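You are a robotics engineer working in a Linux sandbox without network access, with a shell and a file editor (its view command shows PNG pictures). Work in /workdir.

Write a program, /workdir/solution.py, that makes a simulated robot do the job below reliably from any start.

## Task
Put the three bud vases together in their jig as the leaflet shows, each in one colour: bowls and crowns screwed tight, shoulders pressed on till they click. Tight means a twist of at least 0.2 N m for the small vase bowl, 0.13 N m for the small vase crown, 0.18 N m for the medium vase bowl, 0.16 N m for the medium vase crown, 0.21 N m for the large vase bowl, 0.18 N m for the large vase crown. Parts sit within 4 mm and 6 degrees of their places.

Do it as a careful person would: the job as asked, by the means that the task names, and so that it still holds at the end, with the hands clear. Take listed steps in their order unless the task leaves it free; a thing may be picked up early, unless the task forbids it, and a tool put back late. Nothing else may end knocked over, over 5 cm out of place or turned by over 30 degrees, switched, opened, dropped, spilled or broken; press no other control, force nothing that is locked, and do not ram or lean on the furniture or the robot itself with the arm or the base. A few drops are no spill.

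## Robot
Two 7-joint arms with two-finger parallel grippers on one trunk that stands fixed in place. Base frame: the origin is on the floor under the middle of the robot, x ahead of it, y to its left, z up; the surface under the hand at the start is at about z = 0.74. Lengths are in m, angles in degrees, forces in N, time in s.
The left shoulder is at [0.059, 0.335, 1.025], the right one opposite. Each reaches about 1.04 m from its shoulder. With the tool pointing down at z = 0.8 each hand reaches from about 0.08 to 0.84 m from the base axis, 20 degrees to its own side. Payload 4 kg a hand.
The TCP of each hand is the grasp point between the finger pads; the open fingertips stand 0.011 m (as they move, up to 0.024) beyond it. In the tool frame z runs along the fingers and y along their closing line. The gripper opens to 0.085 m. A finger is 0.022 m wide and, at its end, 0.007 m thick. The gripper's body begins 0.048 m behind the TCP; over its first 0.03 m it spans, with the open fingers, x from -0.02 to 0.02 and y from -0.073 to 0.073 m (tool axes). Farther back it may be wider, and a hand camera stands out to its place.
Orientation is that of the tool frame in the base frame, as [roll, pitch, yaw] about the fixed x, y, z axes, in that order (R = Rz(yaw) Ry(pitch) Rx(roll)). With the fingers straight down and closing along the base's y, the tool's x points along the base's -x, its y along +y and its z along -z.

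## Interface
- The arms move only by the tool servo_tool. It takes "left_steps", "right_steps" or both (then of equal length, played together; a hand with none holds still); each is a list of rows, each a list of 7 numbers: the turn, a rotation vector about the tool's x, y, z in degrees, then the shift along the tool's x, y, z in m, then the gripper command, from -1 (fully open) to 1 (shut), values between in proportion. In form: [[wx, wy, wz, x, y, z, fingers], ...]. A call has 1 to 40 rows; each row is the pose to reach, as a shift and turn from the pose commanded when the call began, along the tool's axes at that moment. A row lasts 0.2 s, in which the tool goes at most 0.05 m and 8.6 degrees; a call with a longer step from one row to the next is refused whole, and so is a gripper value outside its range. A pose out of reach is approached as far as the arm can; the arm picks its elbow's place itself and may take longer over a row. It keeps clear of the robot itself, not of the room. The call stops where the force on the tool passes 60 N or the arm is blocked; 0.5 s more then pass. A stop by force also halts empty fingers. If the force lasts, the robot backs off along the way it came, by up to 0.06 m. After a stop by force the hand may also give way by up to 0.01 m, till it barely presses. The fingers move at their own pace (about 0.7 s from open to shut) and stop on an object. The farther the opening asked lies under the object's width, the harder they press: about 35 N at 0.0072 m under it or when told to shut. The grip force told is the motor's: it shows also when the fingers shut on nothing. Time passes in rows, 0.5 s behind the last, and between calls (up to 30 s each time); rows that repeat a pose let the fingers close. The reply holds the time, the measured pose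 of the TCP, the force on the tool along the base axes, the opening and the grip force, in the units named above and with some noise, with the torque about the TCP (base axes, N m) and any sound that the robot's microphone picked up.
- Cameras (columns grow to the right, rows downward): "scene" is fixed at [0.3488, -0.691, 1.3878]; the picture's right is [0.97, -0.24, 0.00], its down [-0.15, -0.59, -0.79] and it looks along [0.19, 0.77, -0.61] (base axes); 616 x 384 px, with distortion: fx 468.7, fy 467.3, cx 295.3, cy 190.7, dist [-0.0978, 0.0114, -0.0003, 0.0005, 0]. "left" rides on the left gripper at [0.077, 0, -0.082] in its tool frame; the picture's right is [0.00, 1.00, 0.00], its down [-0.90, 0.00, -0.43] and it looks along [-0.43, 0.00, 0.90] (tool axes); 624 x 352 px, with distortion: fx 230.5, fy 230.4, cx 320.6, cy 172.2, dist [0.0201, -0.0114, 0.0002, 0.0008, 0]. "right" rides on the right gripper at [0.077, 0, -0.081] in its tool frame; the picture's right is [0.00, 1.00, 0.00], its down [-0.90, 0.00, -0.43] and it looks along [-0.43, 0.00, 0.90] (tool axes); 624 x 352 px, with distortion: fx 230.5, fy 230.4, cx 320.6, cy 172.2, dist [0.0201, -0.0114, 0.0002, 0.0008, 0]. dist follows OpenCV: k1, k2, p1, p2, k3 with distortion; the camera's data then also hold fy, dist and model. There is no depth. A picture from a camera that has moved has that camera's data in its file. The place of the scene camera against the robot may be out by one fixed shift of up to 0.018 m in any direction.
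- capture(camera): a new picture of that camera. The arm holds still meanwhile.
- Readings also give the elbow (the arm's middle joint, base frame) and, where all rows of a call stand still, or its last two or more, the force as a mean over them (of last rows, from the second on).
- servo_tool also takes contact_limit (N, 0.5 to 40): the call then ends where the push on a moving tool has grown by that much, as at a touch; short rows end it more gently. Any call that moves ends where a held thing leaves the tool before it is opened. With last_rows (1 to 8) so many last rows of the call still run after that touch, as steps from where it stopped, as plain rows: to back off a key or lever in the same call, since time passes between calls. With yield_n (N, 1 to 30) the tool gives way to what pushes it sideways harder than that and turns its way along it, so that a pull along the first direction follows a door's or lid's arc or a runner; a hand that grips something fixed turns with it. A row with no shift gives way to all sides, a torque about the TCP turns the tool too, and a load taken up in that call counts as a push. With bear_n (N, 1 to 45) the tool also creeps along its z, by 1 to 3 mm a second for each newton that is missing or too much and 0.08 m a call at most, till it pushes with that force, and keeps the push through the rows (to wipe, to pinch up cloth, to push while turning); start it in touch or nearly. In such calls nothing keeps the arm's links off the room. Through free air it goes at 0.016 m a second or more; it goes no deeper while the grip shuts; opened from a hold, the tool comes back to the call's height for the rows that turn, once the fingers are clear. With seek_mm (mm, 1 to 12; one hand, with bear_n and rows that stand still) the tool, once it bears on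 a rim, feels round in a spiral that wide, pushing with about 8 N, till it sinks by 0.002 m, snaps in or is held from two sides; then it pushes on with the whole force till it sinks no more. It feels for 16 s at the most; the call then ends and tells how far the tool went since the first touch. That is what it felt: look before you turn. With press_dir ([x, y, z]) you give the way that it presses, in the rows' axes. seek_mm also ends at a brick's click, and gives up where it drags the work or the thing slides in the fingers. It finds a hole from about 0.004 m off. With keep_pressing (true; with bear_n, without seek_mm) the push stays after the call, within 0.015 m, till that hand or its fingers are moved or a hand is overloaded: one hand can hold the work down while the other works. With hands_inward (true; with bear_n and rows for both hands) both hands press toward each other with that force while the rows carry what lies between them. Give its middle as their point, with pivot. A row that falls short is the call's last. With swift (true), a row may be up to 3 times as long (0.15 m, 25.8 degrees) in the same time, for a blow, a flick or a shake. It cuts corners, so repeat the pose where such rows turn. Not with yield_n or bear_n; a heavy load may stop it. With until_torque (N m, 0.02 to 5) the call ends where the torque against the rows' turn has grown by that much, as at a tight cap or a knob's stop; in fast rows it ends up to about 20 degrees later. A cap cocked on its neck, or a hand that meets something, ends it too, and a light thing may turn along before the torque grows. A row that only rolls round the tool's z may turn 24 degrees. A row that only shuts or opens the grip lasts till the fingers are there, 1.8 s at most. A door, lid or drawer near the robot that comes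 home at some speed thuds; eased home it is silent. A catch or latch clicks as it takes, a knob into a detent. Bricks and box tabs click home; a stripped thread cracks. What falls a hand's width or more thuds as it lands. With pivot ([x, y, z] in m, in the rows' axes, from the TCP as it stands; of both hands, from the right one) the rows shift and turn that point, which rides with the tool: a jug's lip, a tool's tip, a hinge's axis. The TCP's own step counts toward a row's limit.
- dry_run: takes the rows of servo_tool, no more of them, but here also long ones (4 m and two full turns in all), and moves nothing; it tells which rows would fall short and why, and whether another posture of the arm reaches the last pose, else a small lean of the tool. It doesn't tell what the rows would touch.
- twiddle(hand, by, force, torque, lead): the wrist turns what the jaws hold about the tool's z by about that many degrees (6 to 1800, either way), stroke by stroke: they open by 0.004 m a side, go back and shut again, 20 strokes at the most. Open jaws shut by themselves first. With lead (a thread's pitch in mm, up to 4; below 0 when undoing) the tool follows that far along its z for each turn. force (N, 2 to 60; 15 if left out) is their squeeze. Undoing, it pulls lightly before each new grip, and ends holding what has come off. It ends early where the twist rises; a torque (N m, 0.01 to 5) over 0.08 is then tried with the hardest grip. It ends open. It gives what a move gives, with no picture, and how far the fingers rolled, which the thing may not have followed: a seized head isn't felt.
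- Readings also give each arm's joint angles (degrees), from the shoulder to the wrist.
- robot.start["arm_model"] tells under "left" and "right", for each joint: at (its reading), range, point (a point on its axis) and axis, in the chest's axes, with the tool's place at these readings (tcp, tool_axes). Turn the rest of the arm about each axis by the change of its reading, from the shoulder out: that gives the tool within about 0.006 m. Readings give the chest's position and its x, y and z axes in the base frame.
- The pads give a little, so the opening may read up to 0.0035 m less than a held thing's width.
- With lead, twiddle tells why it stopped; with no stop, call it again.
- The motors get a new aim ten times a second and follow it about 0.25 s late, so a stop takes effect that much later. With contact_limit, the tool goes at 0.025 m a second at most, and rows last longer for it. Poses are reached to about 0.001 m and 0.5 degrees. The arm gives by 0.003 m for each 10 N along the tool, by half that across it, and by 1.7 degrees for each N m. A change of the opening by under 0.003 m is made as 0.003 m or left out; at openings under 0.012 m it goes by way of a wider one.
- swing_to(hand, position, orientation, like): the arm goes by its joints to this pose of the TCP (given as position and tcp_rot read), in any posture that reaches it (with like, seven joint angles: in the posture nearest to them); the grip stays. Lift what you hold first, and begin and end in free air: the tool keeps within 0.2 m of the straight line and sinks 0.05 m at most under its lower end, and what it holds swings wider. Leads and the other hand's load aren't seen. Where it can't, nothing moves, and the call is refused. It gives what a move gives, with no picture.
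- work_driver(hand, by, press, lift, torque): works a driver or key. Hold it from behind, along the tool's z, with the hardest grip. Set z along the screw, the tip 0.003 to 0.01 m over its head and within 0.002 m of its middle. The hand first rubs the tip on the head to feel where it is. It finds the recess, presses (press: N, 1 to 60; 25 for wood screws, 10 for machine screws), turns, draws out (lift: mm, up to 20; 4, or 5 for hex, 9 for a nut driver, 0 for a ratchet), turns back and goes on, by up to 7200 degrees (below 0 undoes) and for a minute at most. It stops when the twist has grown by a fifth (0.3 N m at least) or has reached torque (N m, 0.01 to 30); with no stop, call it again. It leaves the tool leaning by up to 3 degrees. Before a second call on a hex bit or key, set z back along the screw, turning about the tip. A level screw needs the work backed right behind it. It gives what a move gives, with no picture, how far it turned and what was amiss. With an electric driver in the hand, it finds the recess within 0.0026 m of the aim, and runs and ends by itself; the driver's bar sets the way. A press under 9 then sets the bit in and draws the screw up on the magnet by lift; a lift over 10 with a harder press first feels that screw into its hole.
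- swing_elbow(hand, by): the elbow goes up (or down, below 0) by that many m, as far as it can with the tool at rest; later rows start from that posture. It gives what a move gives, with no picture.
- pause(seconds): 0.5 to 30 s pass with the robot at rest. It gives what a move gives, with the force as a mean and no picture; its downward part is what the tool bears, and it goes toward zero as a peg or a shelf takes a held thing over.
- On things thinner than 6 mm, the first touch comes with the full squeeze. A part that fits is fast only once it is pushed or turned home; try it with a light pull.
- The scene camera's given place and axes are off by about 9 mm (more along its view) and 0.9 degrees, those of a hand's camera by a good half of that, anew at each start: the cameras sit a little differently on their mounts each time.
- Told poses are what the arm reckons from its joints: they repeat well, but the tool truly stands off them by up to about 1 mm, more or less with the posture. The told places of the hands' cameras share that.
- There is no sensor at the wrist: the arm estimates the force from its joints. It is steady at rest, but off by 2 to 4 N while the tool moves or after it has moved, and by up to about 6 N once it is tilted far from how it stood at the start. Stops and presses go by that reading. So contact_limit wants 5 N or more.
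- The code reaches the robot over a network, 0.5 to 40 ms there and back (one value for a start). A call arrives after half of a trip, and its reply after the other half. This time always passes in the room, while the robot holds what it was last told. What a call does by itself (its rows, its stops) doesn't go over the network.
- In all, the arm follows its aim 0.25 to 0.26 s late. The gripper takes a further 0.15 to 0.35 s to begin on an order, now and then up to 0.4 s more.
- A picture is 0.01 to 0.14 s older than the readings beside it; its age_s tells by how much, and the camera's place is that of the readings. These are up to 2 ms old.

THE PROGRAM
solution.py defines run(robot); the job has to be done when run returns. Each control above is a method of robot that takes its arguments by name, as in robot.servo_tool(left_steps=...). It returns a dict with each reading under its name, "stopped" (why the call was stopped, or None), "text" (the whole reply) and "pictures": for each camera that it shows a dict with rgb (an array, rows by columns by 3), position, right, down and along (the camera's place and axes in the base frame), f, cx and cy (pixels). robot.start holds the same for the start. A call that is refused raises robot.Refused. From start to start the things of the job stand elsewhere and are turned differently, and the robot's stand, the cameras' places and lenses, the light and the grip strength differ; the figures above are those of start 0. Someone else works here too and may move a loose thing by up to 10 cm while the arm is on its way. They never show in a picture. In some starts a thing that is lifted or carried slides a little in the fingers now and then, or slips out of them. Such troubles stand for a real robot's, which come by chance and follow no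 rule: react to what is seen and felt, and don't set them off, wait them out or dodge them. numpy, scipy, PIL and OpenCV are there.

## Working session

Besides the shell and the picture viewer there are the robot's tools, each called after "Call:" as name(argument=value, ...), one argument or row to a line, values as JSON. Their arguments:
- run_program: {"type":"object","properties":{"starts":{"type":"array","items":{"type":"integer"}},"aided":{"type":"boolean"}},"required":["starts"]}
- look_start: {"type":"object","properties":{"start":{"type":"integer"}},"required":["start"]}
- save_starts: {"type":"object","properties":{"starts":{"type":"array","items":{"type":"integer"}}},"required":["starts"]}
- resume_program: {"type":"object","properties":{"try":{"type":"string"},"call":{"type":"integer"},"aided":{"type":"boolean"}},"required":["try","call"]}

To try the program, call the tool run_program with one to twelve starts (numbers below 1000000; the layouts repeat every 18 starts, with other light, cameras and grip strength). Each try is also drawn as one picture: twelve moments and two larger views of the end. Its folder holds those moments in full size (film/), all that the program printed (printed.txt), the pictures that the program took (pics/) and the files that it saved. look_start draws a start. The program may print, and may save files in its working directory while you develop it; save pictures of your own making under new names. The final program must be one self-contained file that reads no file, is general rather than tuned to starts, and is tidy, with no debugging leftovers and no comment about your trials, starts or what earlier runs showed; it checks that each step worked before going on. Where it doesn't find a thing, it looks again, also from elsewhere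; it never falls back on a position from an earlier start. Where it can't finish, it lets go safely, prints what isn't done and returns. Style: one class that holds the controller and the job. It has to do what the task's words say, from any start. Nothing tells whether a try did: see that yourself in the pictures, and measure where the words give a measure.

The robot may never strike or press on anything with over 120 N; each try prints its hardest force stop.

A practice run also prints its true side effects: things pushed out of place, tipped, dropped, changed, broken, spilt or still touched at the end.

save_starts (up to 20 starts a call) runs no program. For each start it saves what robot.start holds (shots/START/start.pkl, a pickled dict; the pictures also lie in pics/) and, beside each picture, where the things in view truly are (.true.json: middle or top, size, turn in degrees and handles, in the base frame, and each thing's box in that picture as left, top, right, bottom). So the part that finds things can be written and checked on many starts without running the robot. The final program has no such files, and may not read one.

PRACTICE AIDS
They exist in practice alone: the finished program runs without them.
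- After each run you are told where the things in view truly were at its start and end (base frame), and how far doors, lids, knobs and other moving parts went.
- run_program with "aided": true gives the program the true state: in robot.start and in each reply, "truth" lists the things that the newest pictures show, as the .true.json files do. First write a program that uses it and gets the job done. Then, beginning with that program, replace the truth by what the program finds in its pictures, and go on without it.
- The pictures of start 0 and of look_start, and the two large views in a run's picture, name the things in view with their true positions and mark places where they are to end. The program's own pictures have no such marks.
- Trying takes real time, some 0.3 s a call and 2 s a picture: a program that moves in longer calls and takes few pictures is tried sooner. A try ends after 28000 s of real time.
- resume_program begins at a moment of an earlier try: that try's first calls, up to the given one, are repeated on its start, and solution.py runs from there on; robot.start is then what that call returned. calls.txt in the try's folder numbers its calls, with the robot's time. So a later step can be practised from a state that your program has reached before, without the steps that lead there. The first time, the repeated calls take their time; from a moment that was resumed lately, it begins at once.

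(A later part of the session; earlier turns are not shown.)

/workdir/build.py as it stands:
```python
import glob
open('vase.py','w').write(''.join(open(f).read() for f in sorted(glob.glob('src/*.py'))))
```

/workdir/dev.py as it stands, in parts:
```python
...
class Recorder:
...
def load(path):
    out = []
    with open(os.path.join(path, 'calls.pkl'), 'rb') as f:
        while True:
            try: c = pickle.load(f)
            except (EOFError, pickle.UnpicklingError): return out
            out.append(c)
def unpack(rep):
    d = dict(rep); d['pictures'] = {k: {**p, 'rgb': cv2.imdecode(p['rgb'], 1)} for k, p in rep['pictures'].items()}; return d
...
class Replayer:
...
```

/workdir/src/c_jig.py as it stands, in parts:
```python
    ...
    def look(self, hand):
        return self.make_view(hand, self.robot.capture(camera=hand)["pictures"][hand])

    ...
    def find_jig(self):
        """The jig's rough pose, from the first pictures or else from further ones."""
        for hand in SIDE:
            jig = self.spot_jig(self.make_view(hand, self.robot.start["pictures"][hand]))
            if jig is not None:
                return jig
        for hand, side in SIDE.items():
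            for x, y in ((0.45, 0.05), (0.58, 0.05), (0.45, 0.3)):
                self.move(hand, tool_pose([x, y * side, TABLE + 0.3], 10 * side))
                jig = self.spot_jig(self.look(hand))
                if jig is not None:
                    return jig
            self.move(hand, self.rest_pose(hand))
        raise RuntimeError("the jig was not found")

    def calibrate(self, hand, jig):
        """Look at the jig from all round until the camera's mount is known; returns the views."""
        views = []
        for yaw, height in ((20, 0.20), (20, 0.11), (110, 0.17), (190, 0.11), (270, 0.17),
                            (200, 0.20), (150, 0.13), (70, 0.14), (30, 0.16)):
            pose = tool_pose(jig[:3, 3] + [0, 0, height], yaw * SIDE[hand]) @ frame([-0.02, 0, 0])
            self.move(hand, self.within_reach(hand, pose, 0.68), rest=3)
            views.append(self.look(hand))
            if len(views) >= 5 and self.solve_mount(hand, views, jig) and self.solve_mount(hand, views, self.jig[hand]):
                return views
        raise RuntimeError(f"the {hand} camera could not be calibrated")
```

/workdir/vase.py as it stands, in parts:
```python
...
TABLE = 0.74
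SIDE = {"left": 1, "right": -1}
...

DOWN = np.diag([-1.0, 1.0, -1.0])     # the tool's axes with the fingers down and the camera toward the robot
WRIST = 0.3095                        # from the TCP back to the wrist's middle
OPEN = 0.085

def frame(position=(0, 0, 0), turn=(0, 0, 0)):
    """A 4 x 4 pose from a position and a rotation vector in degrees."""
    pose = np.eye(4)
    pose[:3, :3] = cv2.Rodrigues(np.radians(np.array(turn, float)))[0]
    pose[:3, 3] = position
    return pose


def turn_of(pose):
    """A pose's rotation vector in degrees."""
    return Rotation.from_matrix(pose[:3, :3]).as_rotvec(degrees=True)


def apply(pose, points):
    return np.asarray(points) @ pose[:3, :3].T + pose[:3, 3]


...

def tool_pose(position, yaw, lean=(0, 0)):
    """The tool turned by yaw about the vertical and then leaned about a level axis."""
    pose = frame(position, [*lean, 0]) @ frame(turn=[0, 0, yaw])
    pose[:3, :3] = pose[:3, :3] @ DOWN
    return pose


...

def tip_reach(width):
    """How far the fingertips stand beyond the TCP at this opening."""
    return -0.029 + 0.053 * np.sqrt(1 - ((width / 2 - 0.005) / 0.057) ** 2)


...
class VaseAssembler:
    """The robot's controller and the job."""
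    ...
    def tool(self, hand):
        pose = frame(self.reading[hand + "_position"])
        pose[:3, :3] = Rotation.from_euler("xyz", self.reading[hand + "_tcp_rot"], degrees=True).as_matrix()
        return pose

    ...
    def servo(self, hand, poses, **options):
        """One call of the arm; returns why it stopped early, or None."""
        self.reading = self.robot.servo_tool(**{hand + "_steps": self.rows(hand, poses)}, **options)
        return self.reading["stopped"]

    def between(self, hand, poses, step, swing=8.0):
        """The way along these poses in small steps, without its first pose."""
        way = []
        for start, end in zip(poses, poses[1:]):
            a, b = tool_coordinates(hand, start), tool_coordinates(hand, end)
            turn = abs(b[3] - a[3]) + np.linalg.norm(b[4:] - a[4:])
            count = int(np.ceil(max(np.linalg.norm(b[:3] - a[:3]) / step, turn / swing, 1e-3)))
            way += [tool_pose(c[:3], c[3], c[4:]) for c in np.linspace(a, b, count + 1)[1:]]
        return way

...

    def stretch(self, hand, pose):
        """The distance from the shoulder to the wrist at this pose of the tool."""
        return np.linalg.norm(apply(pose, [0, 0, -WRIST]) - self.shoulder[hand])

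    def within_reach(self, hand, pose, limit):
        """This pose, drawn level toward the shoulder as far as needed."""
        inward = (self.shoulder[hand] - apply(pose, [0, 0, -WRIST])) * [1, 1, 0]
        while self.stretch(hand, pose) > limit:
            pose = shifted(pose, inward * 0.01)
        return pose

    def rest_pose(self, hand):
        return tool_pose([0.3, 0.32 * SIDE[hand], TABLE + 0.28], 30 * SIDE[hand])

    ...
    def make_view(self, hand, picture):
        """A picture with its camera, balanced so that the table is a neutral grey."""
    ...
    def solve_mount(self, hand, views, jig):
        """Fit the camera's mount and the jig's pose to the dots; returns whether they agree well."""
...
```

```bash
cd /workdir
python3 - <<'E'
s=open('src/a_head.py').read()
a=s.index('def tool_pose'); b=s.index('def tip_reach')
s=s[:a]+'''def wrap(angle):
    return (angle + 180) % 360 - 180


def heading(vector):
    return np.degrees(np.arctan2(vector[1], vector[0]))


def tool_pose(position, yaw, pitch=0):
    """The tool with its closing line level.  Its camera lies toward yaw; a pitch above 0 raises the camera."""
    return frame(position, [0, 0, yaw]) @ frame(turn=[180, 0, 0]) @ frame(turn=[0, pitch, 0])


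def yaw_of(tool):
    return heading(tool[:3, 1]) + 90


def pitch_of(tool):
    return np.degrees(np.arctan2(tool[2, 0], -tool[2, 2]))


'''+s[b:]
s=s.replace('''DOWN = np.diag([-1.0, 1.0, -1.0])     # the tool's axes with the fingers down and the camera toward the robot
WRIST = 0.3095                        # from the TCP back to the wrist's middle
OPEN = 0.085''','''WRIST = 0.3095        # from the TCP back to the wrist's middle
OPEN = 0.085''')
open('src/a_head.py','w').write(s)
s=open('src/b_move.py').read()
a=s.index('    def between'); b=s.index('    def stretch')
s=s[:a]+'''    def bearing(self, hand, point):
        """The direction from the shoulder to a point: at this yaw the wrist is in the middle of its range."""
        return heading(point - self.shoulder[hand])

    def between(self, hand, poses, step):
        """The way along these poses in small steps, without its first pose; the wrist keeps off its stop."""
        marks = [np.r_[pose[:3, 3], wrap(yaw_of(pose) - self.bearing(hand, pose[:3, 3])), pitch_of(pose)]
                 for pose in poses]
        way = []
        for a, b in zip(marks, marks[1:]):
            length = np.linalg.norm(b[:3] - a[:3])
            count = int(np.ceil(max(length / step, (abs(b[3:] - a[3:]).sum() + 200 * length) / 8.2, 1e-3)))
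            way += [tool_pose(c[:3], c[3] + self.bearing(hand, c[:3]), c[4]) for c in np.linspace(a, b, count + 1)[1:]]
        return way

    def move(self, hand, *poses, step=0.04, rest=2):
        """Move through free air by way of these poses, and come to rest."""
        way = self.between(hand, [self.tool(hand), *poses], step) + [poses[-1]] * rest
        for first in range(0, len(way), 40):
            stopped = self.servo(hand, way[first:first + 40])
            miss = np.linalg.inv(way[first:first + 40][-1]) @ self.tool(hand)
            if stopped or np.linalg.norm(miss[:3, 3]) > 0.006 or np.linalg.norm(turn_of(miss)) > 4:
                raise RuntimeError(stopped or "the arm fell short")

    def raise_elbow(self, hand):
        """Keep the elbow above the line from the shoulder to the wrist, away from the wall and the other arm."""
        line = apply(self.tool(hand), [0, 0, -WRIST]) - self.shoulder[hand]
        across = np.cross(line, [0, 0, 1])
        if abs((self.reading[hand + "_elbow"] - self.shoulder[hand]) @ across) > 0.06 * np.linalg.norm(across):
            self.reading = self.robot.swing_elbow(hand=hand, by=0.3)

    def unwind(self, hand):
        """Turn the wrist to the middle of its range."""
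        roll = SIDE[hand] * self.reading[hand + "_joint angles"][6]
        self.servo(hand, [self.tool(hand) @ frame(turn=[0, 0, -angle]) for angle in np.linspace(0, roll, 23)[1:]])
        self.raise_elbow(hand)

'''+s[b:]
s=s.replace("TABLE + 0.28], 30 * SIDE[hand])","TABLE + 0.28], 0)")
open('src/b_move.py','w').write(s)
s=open('src/c_jig.py').read()
s=s.replace('''((0.45, 0.05), (0.58, 0.05), (0.45, 0.3))''','''((0.45, 0.05), (0.58, 0.05), (0.45, 0.3))''').replace("TABLE + 0.3], 10 * side))","TABLE + 0.28], 0, 15))")
a=s.index('        for yaw, height in ((20'); b=s.index('            views.append(self.look(hand))')
s=s[:a]+'''        for yaw, height in ((0, 0.20), (-110, 0.11), (-40, 0.16), (40, 0.11), (110, 0.17),
                            (70, 0.20), (20, 0.13), (-20, 0.11), (-80, 0.15)):
            pose = tool_pose(jig[:3, 3] + [0, 0, height], yaw + self.bearing(hand, jig[:3, 3])) @ frame([-0.02, 0, 0])
            self.move(hand, self.within_reach(hand, pose, 0.68), rest=3)
'''+s[b:]
open('src/c_jig.py','w').write(s)
E
cat > solution.py <<'E'
import sys; sys.path.insert(0,'/workdir')
from vase import *
import dev,time
def run(robot):
    robot=dev.Recorder(robot); A=VaseAssembler(robot); t=time.time()
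    for h,s in SIDE.items(): A.unwind(h); A.move(h,A.rest_pose(h)); A.raise_elbow(h)
    A.reading,keep=robot.start,A.reading; jig=A.find_jig(); A.reading=keep
    for h,s in SIDE.items():
        v=A.calibrate(h,jig); jig=A.jig[h]
        x0,y0=jig[:2,3]
        for dx,dy,p in ((-0.17,0.1,15),(-0.02,0.12,15),(0.13,0.1,40),(0.13,0.36,40),(-0.02,0.36,15),(-0.17,0.36,15)):
            pose=A.within_reach(h,tool_pose([x0+dx,y0+dy*s,TABLE+0.2],0,p),0.69)
            A.move(h,pose,rest=3); A.raise_elbow(h); A.look(h)
        A.move(h,A.rest_pose(h))
    for h in SIDE: print(h,np.round(A.mount[h][:3,3]*1000,2),np.round(turn_of(A.mount[h]),2),np.round(A.jig[h][:3,3],4),np.round(turn_of(A.jig[h]),2))
E
cat > calls.py <<'E'
import dev,sys,numpy as np
a=int(sys.argv[2]) if len(sys.argv)>2 else 0; b=int(sys.argv[3]) if len(sys.argv)>3 else 99999
for i,(n,kw,r,dt) in enumerate(dev.load(sys.argv[1])):
    if not a<=i<=b or n=='start': continue
    if isinstance(r,str): print(i,n,r); continue
    if n=='capture': print(i,'capture',kw['camera']); continue
    h=kw.get('hand') or ('left' if 'left_steps' in kw else 'right')
    extra=[l[:150] for l in r['text'].split('\n') if not l.startswith(('left_','right_','chest','time_s','left joints','right joints'))]
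    if n=='dry_run': print(i,n,h,extra); continue
    print(i,n[:7],h[0],len(kw.get(h+'_steps',[])),{k:v for k,v in kw.items() if 'steps' not in k and k!='hand'} or '',r['time_s'],r[h+'_position'],[round(x) for x in r[h+'_joint angles']],'ey',round(r[h+'_elbow'][1],2),'w',r[h+'_gripper_width'],'Fz',r[h+'_force'][2],extra or '')
E
python3 build.py
```

```text
(no output)
```

Call:
run_program(
  starts=[1,13,12,17,3,5],
  aided=true,
)

```text
start 1: the program ran to its end; ended at 96 s after 53 calls; force stops 0; side effects: none; picture: runs/013_start1/film.png
truly, at the start (base frame, m): small vase foot middle [0.678, 0.082, 0.768], turned 66.0 degrees; small vase stem middle [0.633, -0.06, 0.75], turned -123.0 degrees; medium vase foot middle [0.722, 0.247, 0.771], turned 58.0 degrees; medium vase stem middle [0.592, 0.271, 0.751], turned 28.0 degrees; large vase foot middle [0.4, 0.187, 0.774], turned 73.0 degrees; large vase stem middle [0.54, -0.255, 0.753], turned 66.0 degrees; small vase bowl middle [0.454, -0.296, 0.757], turned -58.0 degrees; small vase shoulder middle [0.623, -0.316, 0.759], turned -24.0 degrees; small vase crown middle [0.694, -0.054, 0.754], turned 88.0 degrees; medium vase bowl middle [0.671, -0.411, 0.759], turned -122.0 degrees; medium vase shoulder middle [0.769, 0.011, 0.762], turned -59.0 degrees; medium vase crown middle [0.7, -0.124, 0.755], turned 3.0 degrees; large vase bowl middle [0.813, -0.347, 0.761], turned 85.0 degrees; large vase shoulder middle [0.622, -0.226, 0.764], turned -56.0 degrees; large vase crown middle [0.927, 0.252, 0.757], turned -100.0 degrees
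truly, at the end (base frame, m): small vase foot middle [0.678, 0.082, 0.768], turned 66.0 degrees; small vase stem middle [0.633, -0.06, 0.75], turned -123.0 degrees; medium vase foot middle [0.722, 0.247, 0.771], turned 58.0 degrees; medium vase stem middle [0.592, 0.271, 0.751], turned 28.0 degrees; large vase foot middle [0.4, 0.187, 0.774], turned 73.0 degrees; large vase stem middle [0.54, -0.255, 0.753], turned 66.0 degrees; small vase bowl middle [0.454, -0.296, 0.757], turned -58.0 degrees; small vase shoulder middle [0.623, -0.316, 0.759], turned -24.0 degrees; small vase crown middle [0.694, -0.054, 0.754], turned 88.0 degrees; medium vase bowl middle [0.671, -0.411, 0.759], turned -122.0 degrees; medium vase shoulder middle [0.769, 0.011, 0.762], turned -59.0 degrees; medium vase crown middle [0.7, -0.124, 0.755], turned 3.0 degrees; large vase bowl middle [0.813, -0.347, 0.761], turned 85.0 degrees; large vase shoulder middle [0.622, -0.226, 0.764], turned -56.0 degrees; large vase crown middle [0.927, 0.252, 0.757], turned -100.0 degrees
left [3.22 1.22 5.15] [-0.53 -0.49 -0.15] [ 0.5608 -0.021   0.74  ] [ 0.    0.   -0.07]
right [ 3.66 -0.61  6.03] [-0.6   0.01  0.04] [ 0.5617 -0.0203  0.74  ] [0.   0.   0.23]

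start 13: the program crashed; ended at 7 s after 2 calls; force stops 0; side effects: none; picture: runs/013_start13/film.png
truly, at the start (base frame, m): small vase foot middle [0.746, 0.118, 0.768], turned 81.0 degrees; small vase stem middle [0.401, 0.01, 0.75], turned 68.0 degrees; medium vase foot middle [0.45, 0.124, 0.771], turned -5.0 degrees; medium vase stem middle [0.643, -0.029, 0.751], turned 7.0 degrees; large vase foot middle [0.705, 0.244, 0.774], turned 30.0 degrees; large vase stem middle [0.691, -0.017, 0.753], turned -142.0 degrees; small vase bowl middle [0.436, -0.425, 0.757], turned -90.0 degrees; small vase shoulder middle [0.665, -0.097, 0.759], turned 2.0 degrees; small vase crown middle [0.764, 0.041, 0.754], turned 164.0 degrees; medium vase bowl middle [0.742, -0.253, 0.759], turned 5.0 degrees; medium vase shoulder middle [0.769, -0.177, 0.762], turned 80.0 degrees; medium vase crown middle [0.56, -0.33, 0.755], turned -178.0 degrees; large vase bowl middle [0.604, -0.417, 0.761], turned 138.0 degrees; large vase shoulder middle [0.764, -0.377, 0.764], turned 138.0 degrees; large vase crown middle [0.572, 0.195, 0.757], turned 21.0 degrees
truly, at the end (base frame, m): small vase foot middle [0.746, 0.118, 0.768], turned 81.0 degrees; small vase stem middle [0.401, 0.01, 0.75], turned 68.0 degrees; medium vase foot middle [0.45, 0.124, 0.771], turned -5.0 degrees; medium vase stem middle [0.643, -0.029, 0.751], turned 7.0 degrees; large vase foot middle [0.705, 0.244, 0.774], turned 30.0 degrees; large vase stem middle [0.691, -0.017, 0.753], turned -142.0 degrees; small vase bowl middle [0.436, -0.425, 0.757], turned -90.0 degrees; small vase shoulder middle [0.665, -0.097, 0.759], turned 2.0 degrees; small vase crown middle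 [0.764, 0.041, 0.754], turned 164.0 degrees; medium vase bowl middle [0.742, -0.253, 0.759], turned 5.0 degrees; medium vase shoulder middle [0.769, -0.177, 0.762], turned 80.0 degrees; medium vase crown middle [0.56, -0.33, 0.755], turned -178.0 degrees; large vase bowl middle [0.604, -0.417, 0.761], turned 138.0 degrees; large vase shoulder middle [0.764, -0.377, 0.764], turned 138.0 degrees; large vase crown middle [0.572, 0.195, 0.757], turned 21.0 degrees
Traceback (most recent call last):
  File "solution.py", line 6, in run
    for h,s in SIDE.items(): A.unwind(h); A.move(h,A.rest_pose(h)); A.raise_elbow(h)
                                          ~~~~~~^^^^^^^^^^^^^^^^^^
  File "/workdir/vase.py", line 191, in move
    raise RuntimeError(stopped or "the arm fell short")
RuntimeError: stopped in row 11 (left hand): the arm was blocked (upper arm on something outside); the commanded pose is now the measured one

start 12: the program ran to its end; ended at 93 s after 50 calls; force stops 0; side effects: none; picture: runs/013_start12/film.png
truly, at the start (base frame, m): small vase foot middle [0.365, 0.338, 0.768], turned 101.0 degrees; small vase stem middle [0.654, -0.125, 0.75], turned 65.0 degrees; medium vase foot middle [0.558, 0.309, 0.771], turned 144.0 degrees; medium vase stem middle [0.697, 0.353, 0.751], turned -176.0 degrees; large vase foot middle [0.614, 0.402, 0.774], turned 114.0 degrees; large vase stem middle [0.732, 0.042, 0.753], turned 13.0 degrees; small vase bowl middle [0.498, -0.115, 0.757], turned -43.0 degrees; small vase shoulder middle [0.499, -0.202, 0.759], turned 101.0 degrees; small vase crown middle [0.445, 0.101, 0.754], turned 147.0 degrees; medium vase bowl middle [0.394, -0.177, 0.759], turned -110.0 degrees; medium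 vase shoulder middle [0.454, 0.258, 0.762], turned -47.0 degrees; medium vase crown middle [0.853, -0.135, 0.755], turned 74.0 degrees; large vase bowl middle [0.78, -0.234, 0.761], turned -172.0 degrees; large vase shoulder middle [0.692, 0.283, 0.764], turned 57.0 degrees; large vase crown middle [0.724, 0.191, 0.757], turned 32.0 degrees; leaflet middle [0.911, 0.157, 0.873], turned -89.0 degrees
truly, at the end (base frame, m): small vase foot middle [0.365, 0.338, 0.768], turned 101.0 degrees; small vase stem middle [0.654, -0.125, 0.75], turned 65.0 degrees; medium vase foot middle [0.558, 0.309, 0.771], turned 144.0 degrees; medium vase stem middle [0.697, 0.353, 0.751], turned -176.0 degrees; large vase foot middle [0.614, 0.402, 0.774], turned 114.0 degrees; large vase stem middle [0.732, 0.042, 0.753], turned 13.0 degrees; small vase bowl middle [0.498, -0.115, 0.757], turned -43.0 degrees; small vase shoulder middle [0.499, -0.202, 0.759], turned 101.0 degrees; small vase crown middle [0.445, 0.101, 0.754], turned 147.0 degrees; medium vase bowl middle [0.394, -0.177, 0.759], turned -110.0 degrees; medium vase shoulder middle [0.454, 0.258, 0.762], turned -47.0 degrees; medium vase crown middle [0.853, -0.135, 0.755], turned 74.0 degrees; large vase bowl middle [0.78, -0.234, 0.761], turned -172.0 degrees; large vase shoulder middle [0.692, 0.283, 0.764], turned 57.0 degrees; large vase crown middle [0.724, 0.191, 0.757], turned 32.0 degrees
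left [ 0.49 -1.71  2.3 ] [ 0.03 -0.32 -0.05] [0.561  0.0802 0.74  ] [ 0.    0.   -0.45]
right [-4.47  3.83 -0.67] [-0.39 -0.36  1.03] [0.5615 0.0805 0.74  ] [ 0.    0.   -0.69]

start 17: the program ran to its end; ended at 97 s after 52 calls; force stops 0; side effects: none; picture: runs/013_start17/film.png
truly, at the start (base frame, m): small vase foot middle [0.407, 0.276, 0.768], turned 10.0 degrees; small vase stem middle [0.588, 0.131, 0.75], turned 67.0 degrees; medium vase foot middle [0.636, 0.311, 0.771], turned 30.0 degrees; medium vase stem middle [0.707, -0.081, 0.751], turned -16.0 degrees; large vase foot middle [0.458, 0.181, 0.774], turned -86.0 degrees; large vase stem middle [0.742, -0.038, 0.753], turned -176.0 degrees; small vase bowl middle [0.33, -0.281, 0.757], turned 88.0 degrees; small vase shoulder middle [0.629, -0.45, 0.759], turned -65.0 degrees; small vase crown middle [0.598, -0.036, 0.754], turned 5.0 degrees; medium vase bowl middle [0.397, -0.42, 0.759], turned -176.0 degrees; medium vase shoulder middle [0.395, -0.2, 0.762], turned 70.0 degrees; medium vase crown middle [0.638, -0.362, 0.755], turned -115.0 degrees; large vase bowl middle [0.543, -0.363, 0.761], turned -98.0 degrees; large vase shoulder middle [0.691, -0.235, 0.764], turned 165.0 degrees; large vase crown middle [0.652, 0.15, 0.757], turned 131.0 degrees; leaflet middle [0.88, -0.067, 0.873], turned -89.0 degrees
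truly, at the end (base frame, m): small vase foot middle [0.407, 0.276, 0.768], turned 10.0 degrees; medium vase stem middle [0.707, -0.081, 0.751], turned -16.0 degrees; large vase foot middle [0.458, 0.181, 0.774], turned -86.0 degrees; large vase stem middle [0.742, -0.038, 0.753], turned -176.0 degrees; small vase bowl middle [0.33, -0.281, 0.757], turned 88.0 degrees; small vase shoulder middle [0.629, -0.45, 0.759], turned -65.0 degrees; small vase crown middle [0.598, -0.036, 0.754], turned 5.0 degrees; medium vase bowl middle [0.397, -0.42, 0.759], turned -176.0 degrees; medium vase shoulder middle [0.395, -0.2, 0.762], turned 70.0 degrees; medium vase crown middle [0.638, -0.362, 0.755], turned -115.0 degrees; large vase bowl middle [0.543, -0.363, 0.761], turned -98.0 degrees; large vase shoulder middle [0.691, -0.235, 0.764], turned 165.0 degrees
left [-1.32 -2.77  6.41] [0.18 0.06 0.07] [ 0.5116 -0.0698  0.74  ] [ 0.    0.   -0.44]
right [-1.74 -6.38  8.77] [0.41 0.33 0.14] [ 0.512  -0.0698  0.74  ] [ 0.    0.   -0.17]

start 3: the program ran to its end; ended at 96 s after 53 calls; force stops 0; side effects: none; picture: runs/013_start3/film.png
truly, at the start (base frame, m): small vase foot middle [0.533, 0.241, 0.768], turned 79.0 degrees; small vase stem middle [0.732, 0.117, 0.75], turned -147.0 degrees; medium vase foot middle [0.513, 0.436, 0.771], turned -102.0 degrees; medium vase stem middle [0.619, 0.479, 0.751], turned -95.0 degrees; large vase foot middle [0.389, 0.063, 0.774], turned 174.0 degrees; large vase stem middle [0.728, -0.074, 0.753], turned -44.0 degrees; small vase bowl middle [0.398, -0.251, 0.757], turned -163.0 degrees; small vase shoulder middle [0.641, -0.306, 0.759], turned 144.0 degrees; small vase crown middle [0.649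, 0.15, 0.754], turned -83.0 degrees; medium vase bowl middle [0.556, -0.231, 0.759], turned 168.0 degrees; medium vase shoulder middle [0.665, 0.021, 0.762], turned 97.0 degrees; medium vase crown middle [0.838, -0.277, 0.755], turned -45.0 degrees; large vase bowl middle [0.722, -0.182, 0.761], turned -70.0 degrees; large vase shoulder middle [0.402, -0.153, 0.764], turned -128.0 degrees; large vase crown middle [0.695, 0.286, 0.757], turned -126.0 degrees
truly, at the end (base frame, m): small vase foot middle [0.533, 0.241, 0.768], turned 79.0 degrees; small vase stem middle [0.732, 0.117, 0.75], turned -147.0 degrees; medium vase foot middle [0.513, 0.436, 0.771], turned -102.0 degrees; large vase foot middle [0.389, 0.063, 0.774], turned 174.0 degrees; large vase stem middle [0.728, -0.074, 0.753], turned -44.0 degrees; small vase bowl middle [0.398, -0.251, 0.757], turned -163.0 degrees; small vase shoulder middle [0.641, -0.306, 0.759], turned 144.0 degrees; small vase crown middle [0.649, 0.15, 0.754], turned -83.0 degrees; medium vase bowl middle [0.556, -0.231, 0.759], turned 168.0 degrees; medium vase shoulder middle [0.665, 0.021, 0.762], turned 97.0 degrees; medium vase crown middle [0.838, -0.277, 0.755], turned -45.0 degrees; large vase bowl middle [0.722, -0.182, 0.761], turned -70.0 degrees; large vase shoulder middle [0.402, -0.153, 0.764], turned -128.0 degrees; large vase crown middle [0.695, 0.286, 0.757], turned -126.0 degrees
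left [ -4.2    2.26 -16.93] [-0.25  0.23  0.59] [0.5113 0.0306 0.74  ] [ 0.    0.   -0.08]
right [-3.54  2.34  9.08] [-0.35 -0.09 -0.11] [0.5116 0.0305 0.74  ] [0.   0.   0.25]

start 5: the program ran to its end; ended at 93 s after 51 calls; force stops 0; side effects: none; picture: runs/013_start5/film.png
truly, at the start (base frame, m): small vase foot middle [0.528, 0.133, 0.768], turned -122.0 degrees; small vase stem middle [0.643, -0.089, 0.75], turned 91.0 degrees; medium vase foot middle [0.769, 0.275, 0.771], turned 41.0 degrees; medium vase stem middle [0.505, 0.415, 0.751], turned -176.0 degrees; large vase foot middle [0.514, 0.269, 0.774], turned -97.0 degrees; large vase stem middle [0.491, 0.031, 0.753], turned 173.0 degrees; small vase bowl middle [0.41, -0.121, 0.757], turned -103.0 degrees; small vase shoulder middle [0.972, -0.166, 0.759], turned -92.0 degrees; small vase crown middle [0.759, 0.055, 0.754], turned -140.0 degrees; medium vase bowl middle [0.769, -0.271, 0.759], turned 103.0 degrees; medium vase shoulder middle [0.731, 0.145, 0.762], turned 74.0 degrees; medium vase crown middle [0.544, -0.193, 0.755], turned 65.0 degrees; large vase bowl middle [0.701, -0.169, 0.761], turned -58.0 degrees; large vase shoulder middle [0.744, -0.033, 0.764], turned 133.0 degrees; large vase crown middle [0.818, 0.483, 0.757], turned -20.0 degrees
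truly, at the end (base frame, m): small vase foot middle [0.528, 0.133, 0.768], turned -122.0 degrees; small vase stem middle [0.643, -0.089, 0.75], turned 91.0 degrees; medium vase foot middle [0.769, 0.275, 0.771], turned 41.0 degrees; medium vase stem middle [0.505, 0.415, 0.751], turned -176.0 degrees; large vase foot middle [0.514, 0.269, 0.774], turned -97.0 degrees; large vase stem middle [0.491, 0.031, 0.753], turned 173.0 degrees; small vase bowl middle [0.41, -0.121, 0.757], turned -103.0 degrees; small vase shoulder middle [0.972, -0.166, 0.759], turned -92.0 degrees; small vase crown middle [0.759, 0.055, 0.754], turned -140.0 degrees; medium vase bowl middle [0.769, -0.271, 0.759], turned 103.0 degrees; medium vase shoulder middle [0.731, 0.145, 0.762], turned 74.0 degrees; medium vase crown middle [0.544, -0.193, 0.755], turned 65.0 degrees; large vase bowl middle [0.701, -0.169, 0.761], turned -58.0 degrees; large vase shoulder middle [0.744, -0.033, 0.764], turned 133.0 degrees; large vase crown middle [0.818, 0.483, 0.757], turned -20.0 degrees
left [-0.62 -4.03 -2.64] [ 0.16 -0.1  -0.11] [0.6114 0.0792 0.74  ] [0.   0.   0.51]
right [ 0.69 -4.47 -1.55] [-0.35 -0.81  0.84] [0.6105 0.0788 0.74  ] [ 0.    0.   -0.66]
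```

```bash
cd /workdir; python3 calls.py runs/013_start13 | grep -v capture
```

```text
1 servo_t l 22  5.0 [0.4583, 0.0337, 0.9963] [54, 29, 28, 80, -14, 75, 13] ey 0.17 w 0.0851 Fz -1.6 
2 servo_t l 11  7.5 [0.3043, 0.3116, 1.0149] [50, -9, 39, 119, 7, 69, -12] ey 0.38 w 0.0851 Fz -1.0 ['the left upper arm leant on something, up to 37 N', 'hardest press of base, trunk or arm so far: 35 N', 'stops so far: 1', 'stopped in row 11 (left hand): the arm was blocked (upper arm on something outside); the commanded pose is now the measured one']
```

View /workdir/runs/013_start13/film.png

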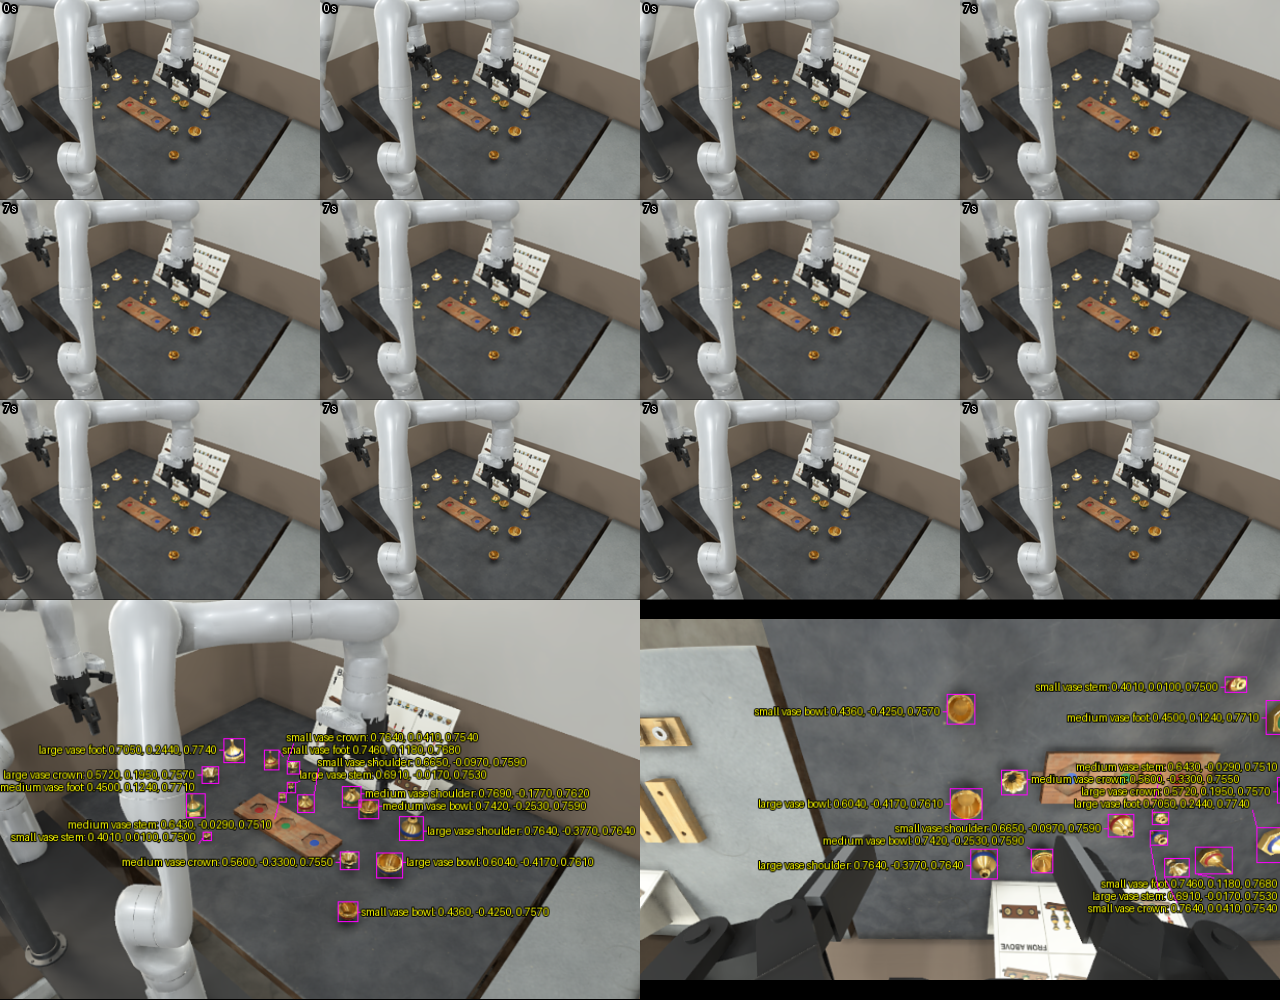

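```bash
cd /workdir; python3 calls.py runs/013_start1 | grep -v capture; python3 - <<'E'
import dev
for n,kw,r,dt in dev.load('runs/013_start13'): print(r['left_elbow'])
E
```

```text
1 servo_t l 22  5.0 [0.5177, 0.164, 1.0086] [23, 26, 4, 80, -2, 74, 13] ey 0.26 w 0.0853 Fz 0.6 
2 servo_t l 11  7.7 [0.2998, 0.3207, 1.0202] [15, -8, 11, 118, 2, 69, -4] ey 0.35 w 0.0853 Fz 0.7 
3 servo_t r 22  12.6 [0.4502, -0.305, 1.0747] [-32, 16, -47, 88, 12, 81, 22] ey -0.4 w 0.0853 Fz -0.2 
4 swing_e r 0 {'by': 0.3} 14.0 [0.4501, -0.305, 1.0747] [-20, 13, -30, 88, 7, 80, 27] ey -0.37 w 0.0853 Fz 1.0 ['right hand out of reach, approached as far as the arm can: row 1']
5 servo_t r 11  16.7 [0.2997, -0.3194, 1.0204] [-26, -8, -24, 118, -3, 69, 3] ey -0.31 w 0.0853 Fz 1.6 
6 servo_t l 14  20.7 [0.5349, -0.0098, 0.9406] [36, 42, 0, 64, 0, 74, 0] ey 0.17 w 0.0853 Fz -0.6 
8 servo_t l 20  25.3 [0.5676, -0.0091, 0.8504] [22, 53, -25, 64, 22, 67, 99] ey 0.21 w 0.0853 Fz 0.9 
10 servo_t l 13  28.4 [0.546, -0.0019, 0.9002] [29, 45, -10, 66, 7, 69, 37] ey 0.19 w 0.0853 Fz -0.4 
12 servo_t l 15  31.9 [0.5314, -0.022, 0.8494] [42, 48, 11, 70, -9, 62, -34] ey 0.12 w 0.0853 Fz -0.3 
14 servo_t l 14  35.2 [0.5458, -0.0403, 0.9102] [49, 49, 27, 60, -21, 75, -99] ey 0.09 w 0.0853 Fz 0.6 
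16 servo_t l 19  39.7 [0.3906, 0.0782, 0.9405] [59, 15, 17, 114, 8, 42, -49] ey 0.24 w 0.0853 Fz -0.4 
18 servo_t l 9  42.1 [0.5407, 0.0992, 0.9395] [41, 27, 17, 94, -2, 46, -26] ey 0.21 w 0.0853 Fz -0.2 
20 servo_t l 11  44.8 [0.6905, 0.0793, 0.9401] [47, 38, 28, 91, 7, 19, -36] ey 0.14 w 0.0853 Fz -1.6 
21 swing_e l 0 {'by': 0.3} 46.1 [0.6907, 0.0796, 0.9401] [43, 37, 21, 91, 20, 20, -47] ey 0.16 w 0.0853 Fz -1.6 ['left hand out of reach, approached as far as the arm can: row 1']
23 servo_t l 13  49.2 [0.6917, 0.3385, 0.9404] [-6, 29, -7, 104, 21, 7, -18] ey 0.36 w 0.0853 Fz -2.0 
25 servo_t l 10  51.7 [0.5402, 0.3391, 0.9401] [-18, 22, -22, 105, 13, 40, -11] ey 0.38 w 0.0853 Fz -1.0 
27 servo_t l 7  53.7 [0.3907, 0.3382, 0.9398] [-27, 3, -25, 128, 1, 34, 1] ey 0.34 w 0.0853 Fz 0.4 
29 servo_t l 8  55.8 [0.2998, 0.3196, 1.02] [-26, -8, -24, 118, -3, 69, 3] ey 0.31 w 0.0853 Fz -0.7 
30 servo_t r 13  58.9 [0.5442, -0.0317, 0.9407] [16, 44, -32, 67, 22, 75, -14] ey -0.26 w 0.0853 Fz 0.3 
32 servo_t r 19  63.2 [0.5567, -0.0018, 0.8494] [32, 49, -3, 68, 3, 63, -113] ey -0.17 w 0.0853 Fz 1.6 
34 servo_t r 13  66.3 [0.5414, -0.018, 0.9002] [22, 44, -21, 70, 16, 68, -52] ey -0.23 w 0.0853 Fz -0.9 
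36 servo_t r 15  69.9 [0.5533, -0.0396, 0.8503] [12, 52, -39, 73, 33, 66, 19] ey -0.27 w 0.0853 Fz 1.5 
38 servo_t r 14  73.2 [0.577, -0.034, 0.9096] [8, 56, -54, 63, 43, 80, 87] ey -0.29 w 0.0853 Fz 0.5 
40 servo_t r 28  79.5 [0.3926, -0.121, 0.9399] [18, 13, -26, 117, 24, 42, -59] ey -0.31 w 0.0853 Fz 0.6 
42 servo_t r 8  81.6 [0.5409, -0.1405, 0.9399] [9, 27, -24, 96, 24, 48, -44] ey -0.31 w 0.0853 Fz 1.5 
44 servo_t r 11  84.3 [0.6915, -0.1197, 0.9405] [25, 34, -1, 95, 52, 22, -69] ey -0.24 w 0.0853 Fz 2.6 
46 servo_t r 13  87.5 [0.6914, -0.3808, 0.941] [-22, 32, -23, 103, 46, 10, -36] ey -0.42 w 0.0853 Fz 1.3 
47 swing_e r 0 {'by': 0.3} 89.3 [0.6914, -0.3807, 0.941] [-17, 30, -14, 103, 22, 8, -14] ey -0.4 w 0.0853 Fz 2.7 ['right hand out of reach, approached as far as the arm can: row 1']
49 servo_t r 10  91.8 [0.5425, -0.3804, 0.9401] [-26, 23, -26, 104, 13, 41, -5] ey -0.41 w 0.0853 Fz 2.0 
51 servo_t r 8  94.0 [0.3913, -0.3793, 0.9404] [-40, 4, -30, 128, -2, 34, 12] ey -0.35 w 0.0853 Fz 1.5 
53 servo_t r 9  96.3 [0.3002, -0.3192, 1.0194] [-35, -8, -32, 117, -4, 69, 4] ey -0.3 w 0.0853 Fz 1.2 
[0.2261, 0.2241, 1.3972]
[0.188, 0.1668, 1.3908]
[0.024, 0.3831, 1.4409]
```

```bash
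cd /workdir; ls runs/013_start13/film; python3 calls.py runs/012_start13 | grep ' l ' | cut -c1-130; rm -f v/*.png; python3 - <<'E'
import dev,cv2,numpy as np,glob
c=dev.load('runs/012_start13')
pics=[dev.unpack(r)['pictures']['left']['rgb'] for n,kw,r,dt in c if n=='capture' and kw['camera']=='left']
sc=dev.unpack(c[0][2])['pictures']['scene']['rgb']
f=cv2.imread(sorted(glob.glob('runs/013_start13/film/*'))[5])[...,::-1]
R=lambda a:cv2.resize(a,(624,384))
cv2.imwrite('v/w.png',np.vstack([np.hstack([R(sc),R(f)]),np.hstack([R(pics[-3]),R(pics[-1])])])[...,::-1])
E
```

```text
00_0s.png
01_0s.png
02_0s.png
03_7s.png
04_7s.png
05_7s.png
06_7s.png
07_7s.png
08_7s.png
09_7s.png
10_7s.png
11_7s.png
1 servo_t l 11  3.5 [0.3002, 0.3199, 1.0202] [13, -8, 9, 118, 1, 69, 146] ey 0.35 w 0.0851 Fz 0.0 
3 servo_t l 16  9.3 [0.5464, -0.0882, 0.9399] [40, 52, -2, 46, 1, 83, 119] ey 0.12 w 0.0851 Fz -0.5 
5 servo_t l 6  11.1 [0.5596, -0.102, 0.8497] [40, 59, -2, 47, 2, 74, 118] ey 0.1 w 0.0851 Fz -0.3 
7 servo_t l 15  14.6 [0.5455, -0.1001, 0.9101] [47, 54, 16, 47, -13, 81, 35] ey 0.08 w 0.0851 Fz -0.6 
9 servo_t l 14  17.9 [0.5376, -0.1271, 0.8495] [54, 60, 31, 48, -27, 77, -41] ey 0.04 w 0.0851 Fz -1.8 
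11 servo_t l 14  21.3 [0.5277, -0.1136, 0.911] [59, 57, 46, 49, -38, 86, -116] ey 0.03 w 0.0851 Fz -0.6 
13 servo_t l 35  29.0 [0.4209, -0.0193, 0.9495] [38, 31, -9, 83, 6, 66, 116] ey 0.2 w 0.0851 Fz -1.1 
15 servo_t l 7  30.9 [0.5616, 0.0008, 0.9486] [29, 45, -9, 58, 6, 78, 128] ey 0.19 w 0.0851 Fz -1.5 
17 servo_t l 7  32.8 [0.7015, -0.0193, 0.9507] [32, 52, -2, 47, 14, 66, 128] ey 0.16 w 0.0851 Fz -0.1 
19 servo_t l 10  35.3 [0.7019, 0.2403, 0.9494] [5, 37, -7, 75, 10, 48, 149] ey 0.31 w 0.0851 Fz 1.3 
21 servo_t l 7  37.2 [0.561, 0.2414, 0.9498] [4, 32, -10, 82, 6, 67, 151] ey 0.32 w 0.0851 Fz -1.5 
23 servo_t l 7  39.1 [0.4219, 0.2404, 0.9501] [4, 16, -13, 107, 4, 57, 147] ey 0.33 w 0.0851 Fz -0.5 
25 servo_t l 7  41.1 [0.2989, 0.3197, 1.0198] [-6, -7, -6, 118, -1, 69, 150] ey 0.33 w 0.0851 Fz -0.2 
```

View /workdir/v/w.png

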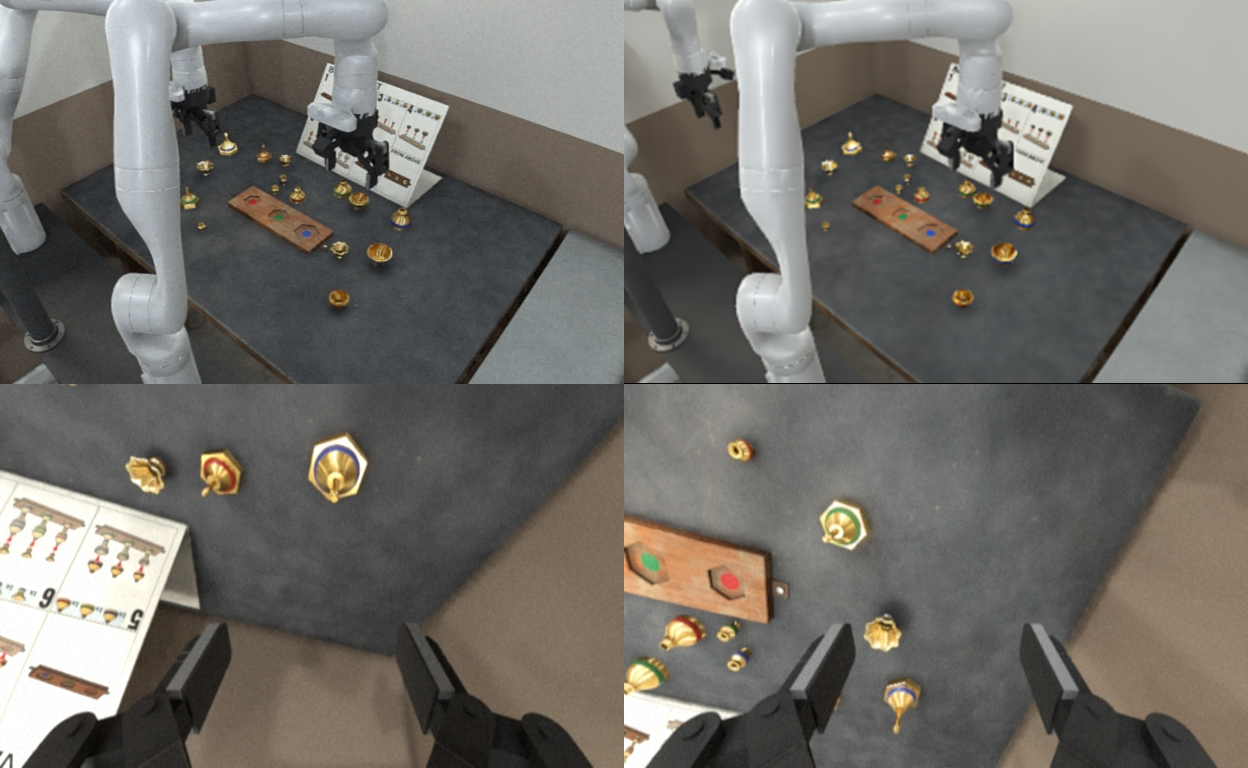

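```bash
cd /workdir
cat > load13.py <<'E'
from vase import *
import dev,pickle,os
np.set_printoptions(precision=3,suppress=True,linewidth=170)
def load(path):
    """assembler with mounts solved, all views, truth"""
    calls=dev.load(path); A=VaseAssembler(SimpleNamespace(start=dev.unpack(calls[0][2]))); jig=A.find_jig()
    truth={t['name']:t for t in calls[0][2].get('truth',[])}; raw=[]
    for n,kw,r,dt in calls[1:]:
        for t in r.get('truth',[]): truth[t['name']]=t
        if n=='capture': raw.append((kw['camera'],dev.unpack(r)['pictures'][kw['camera']],A.reading))
        elif n!='dry_run': A.reading=r
    def mk(h,p,r): A.reading=r; return A.make_view(h,p)
    for h in SIDE:
        vs=[mk(*x) for x in raw if x[0]==h][:5]; A.solve_mount(h,vs,jig); A.solve_mount(h,vs,A.jig[h])
    return A,[mk(*x) for x in raw],truth
E
cat > t_v.py <<'E'
from load13 import *
import sys
A,views,truth=load(sys.argv[1])
ims=[np.uint8(np.clip(v.rgb,0,255)) for v in views[5:11]+views[16:22]]
cv2.imwrite('v/c.png',np.vstack([np.hstack(ims[i*3:i*3+3]) for i in range(4)])[...,::-1])
E
rm -f v/*.png; python3 t_v.py runs/013_start5
```

```text
(no output)
```

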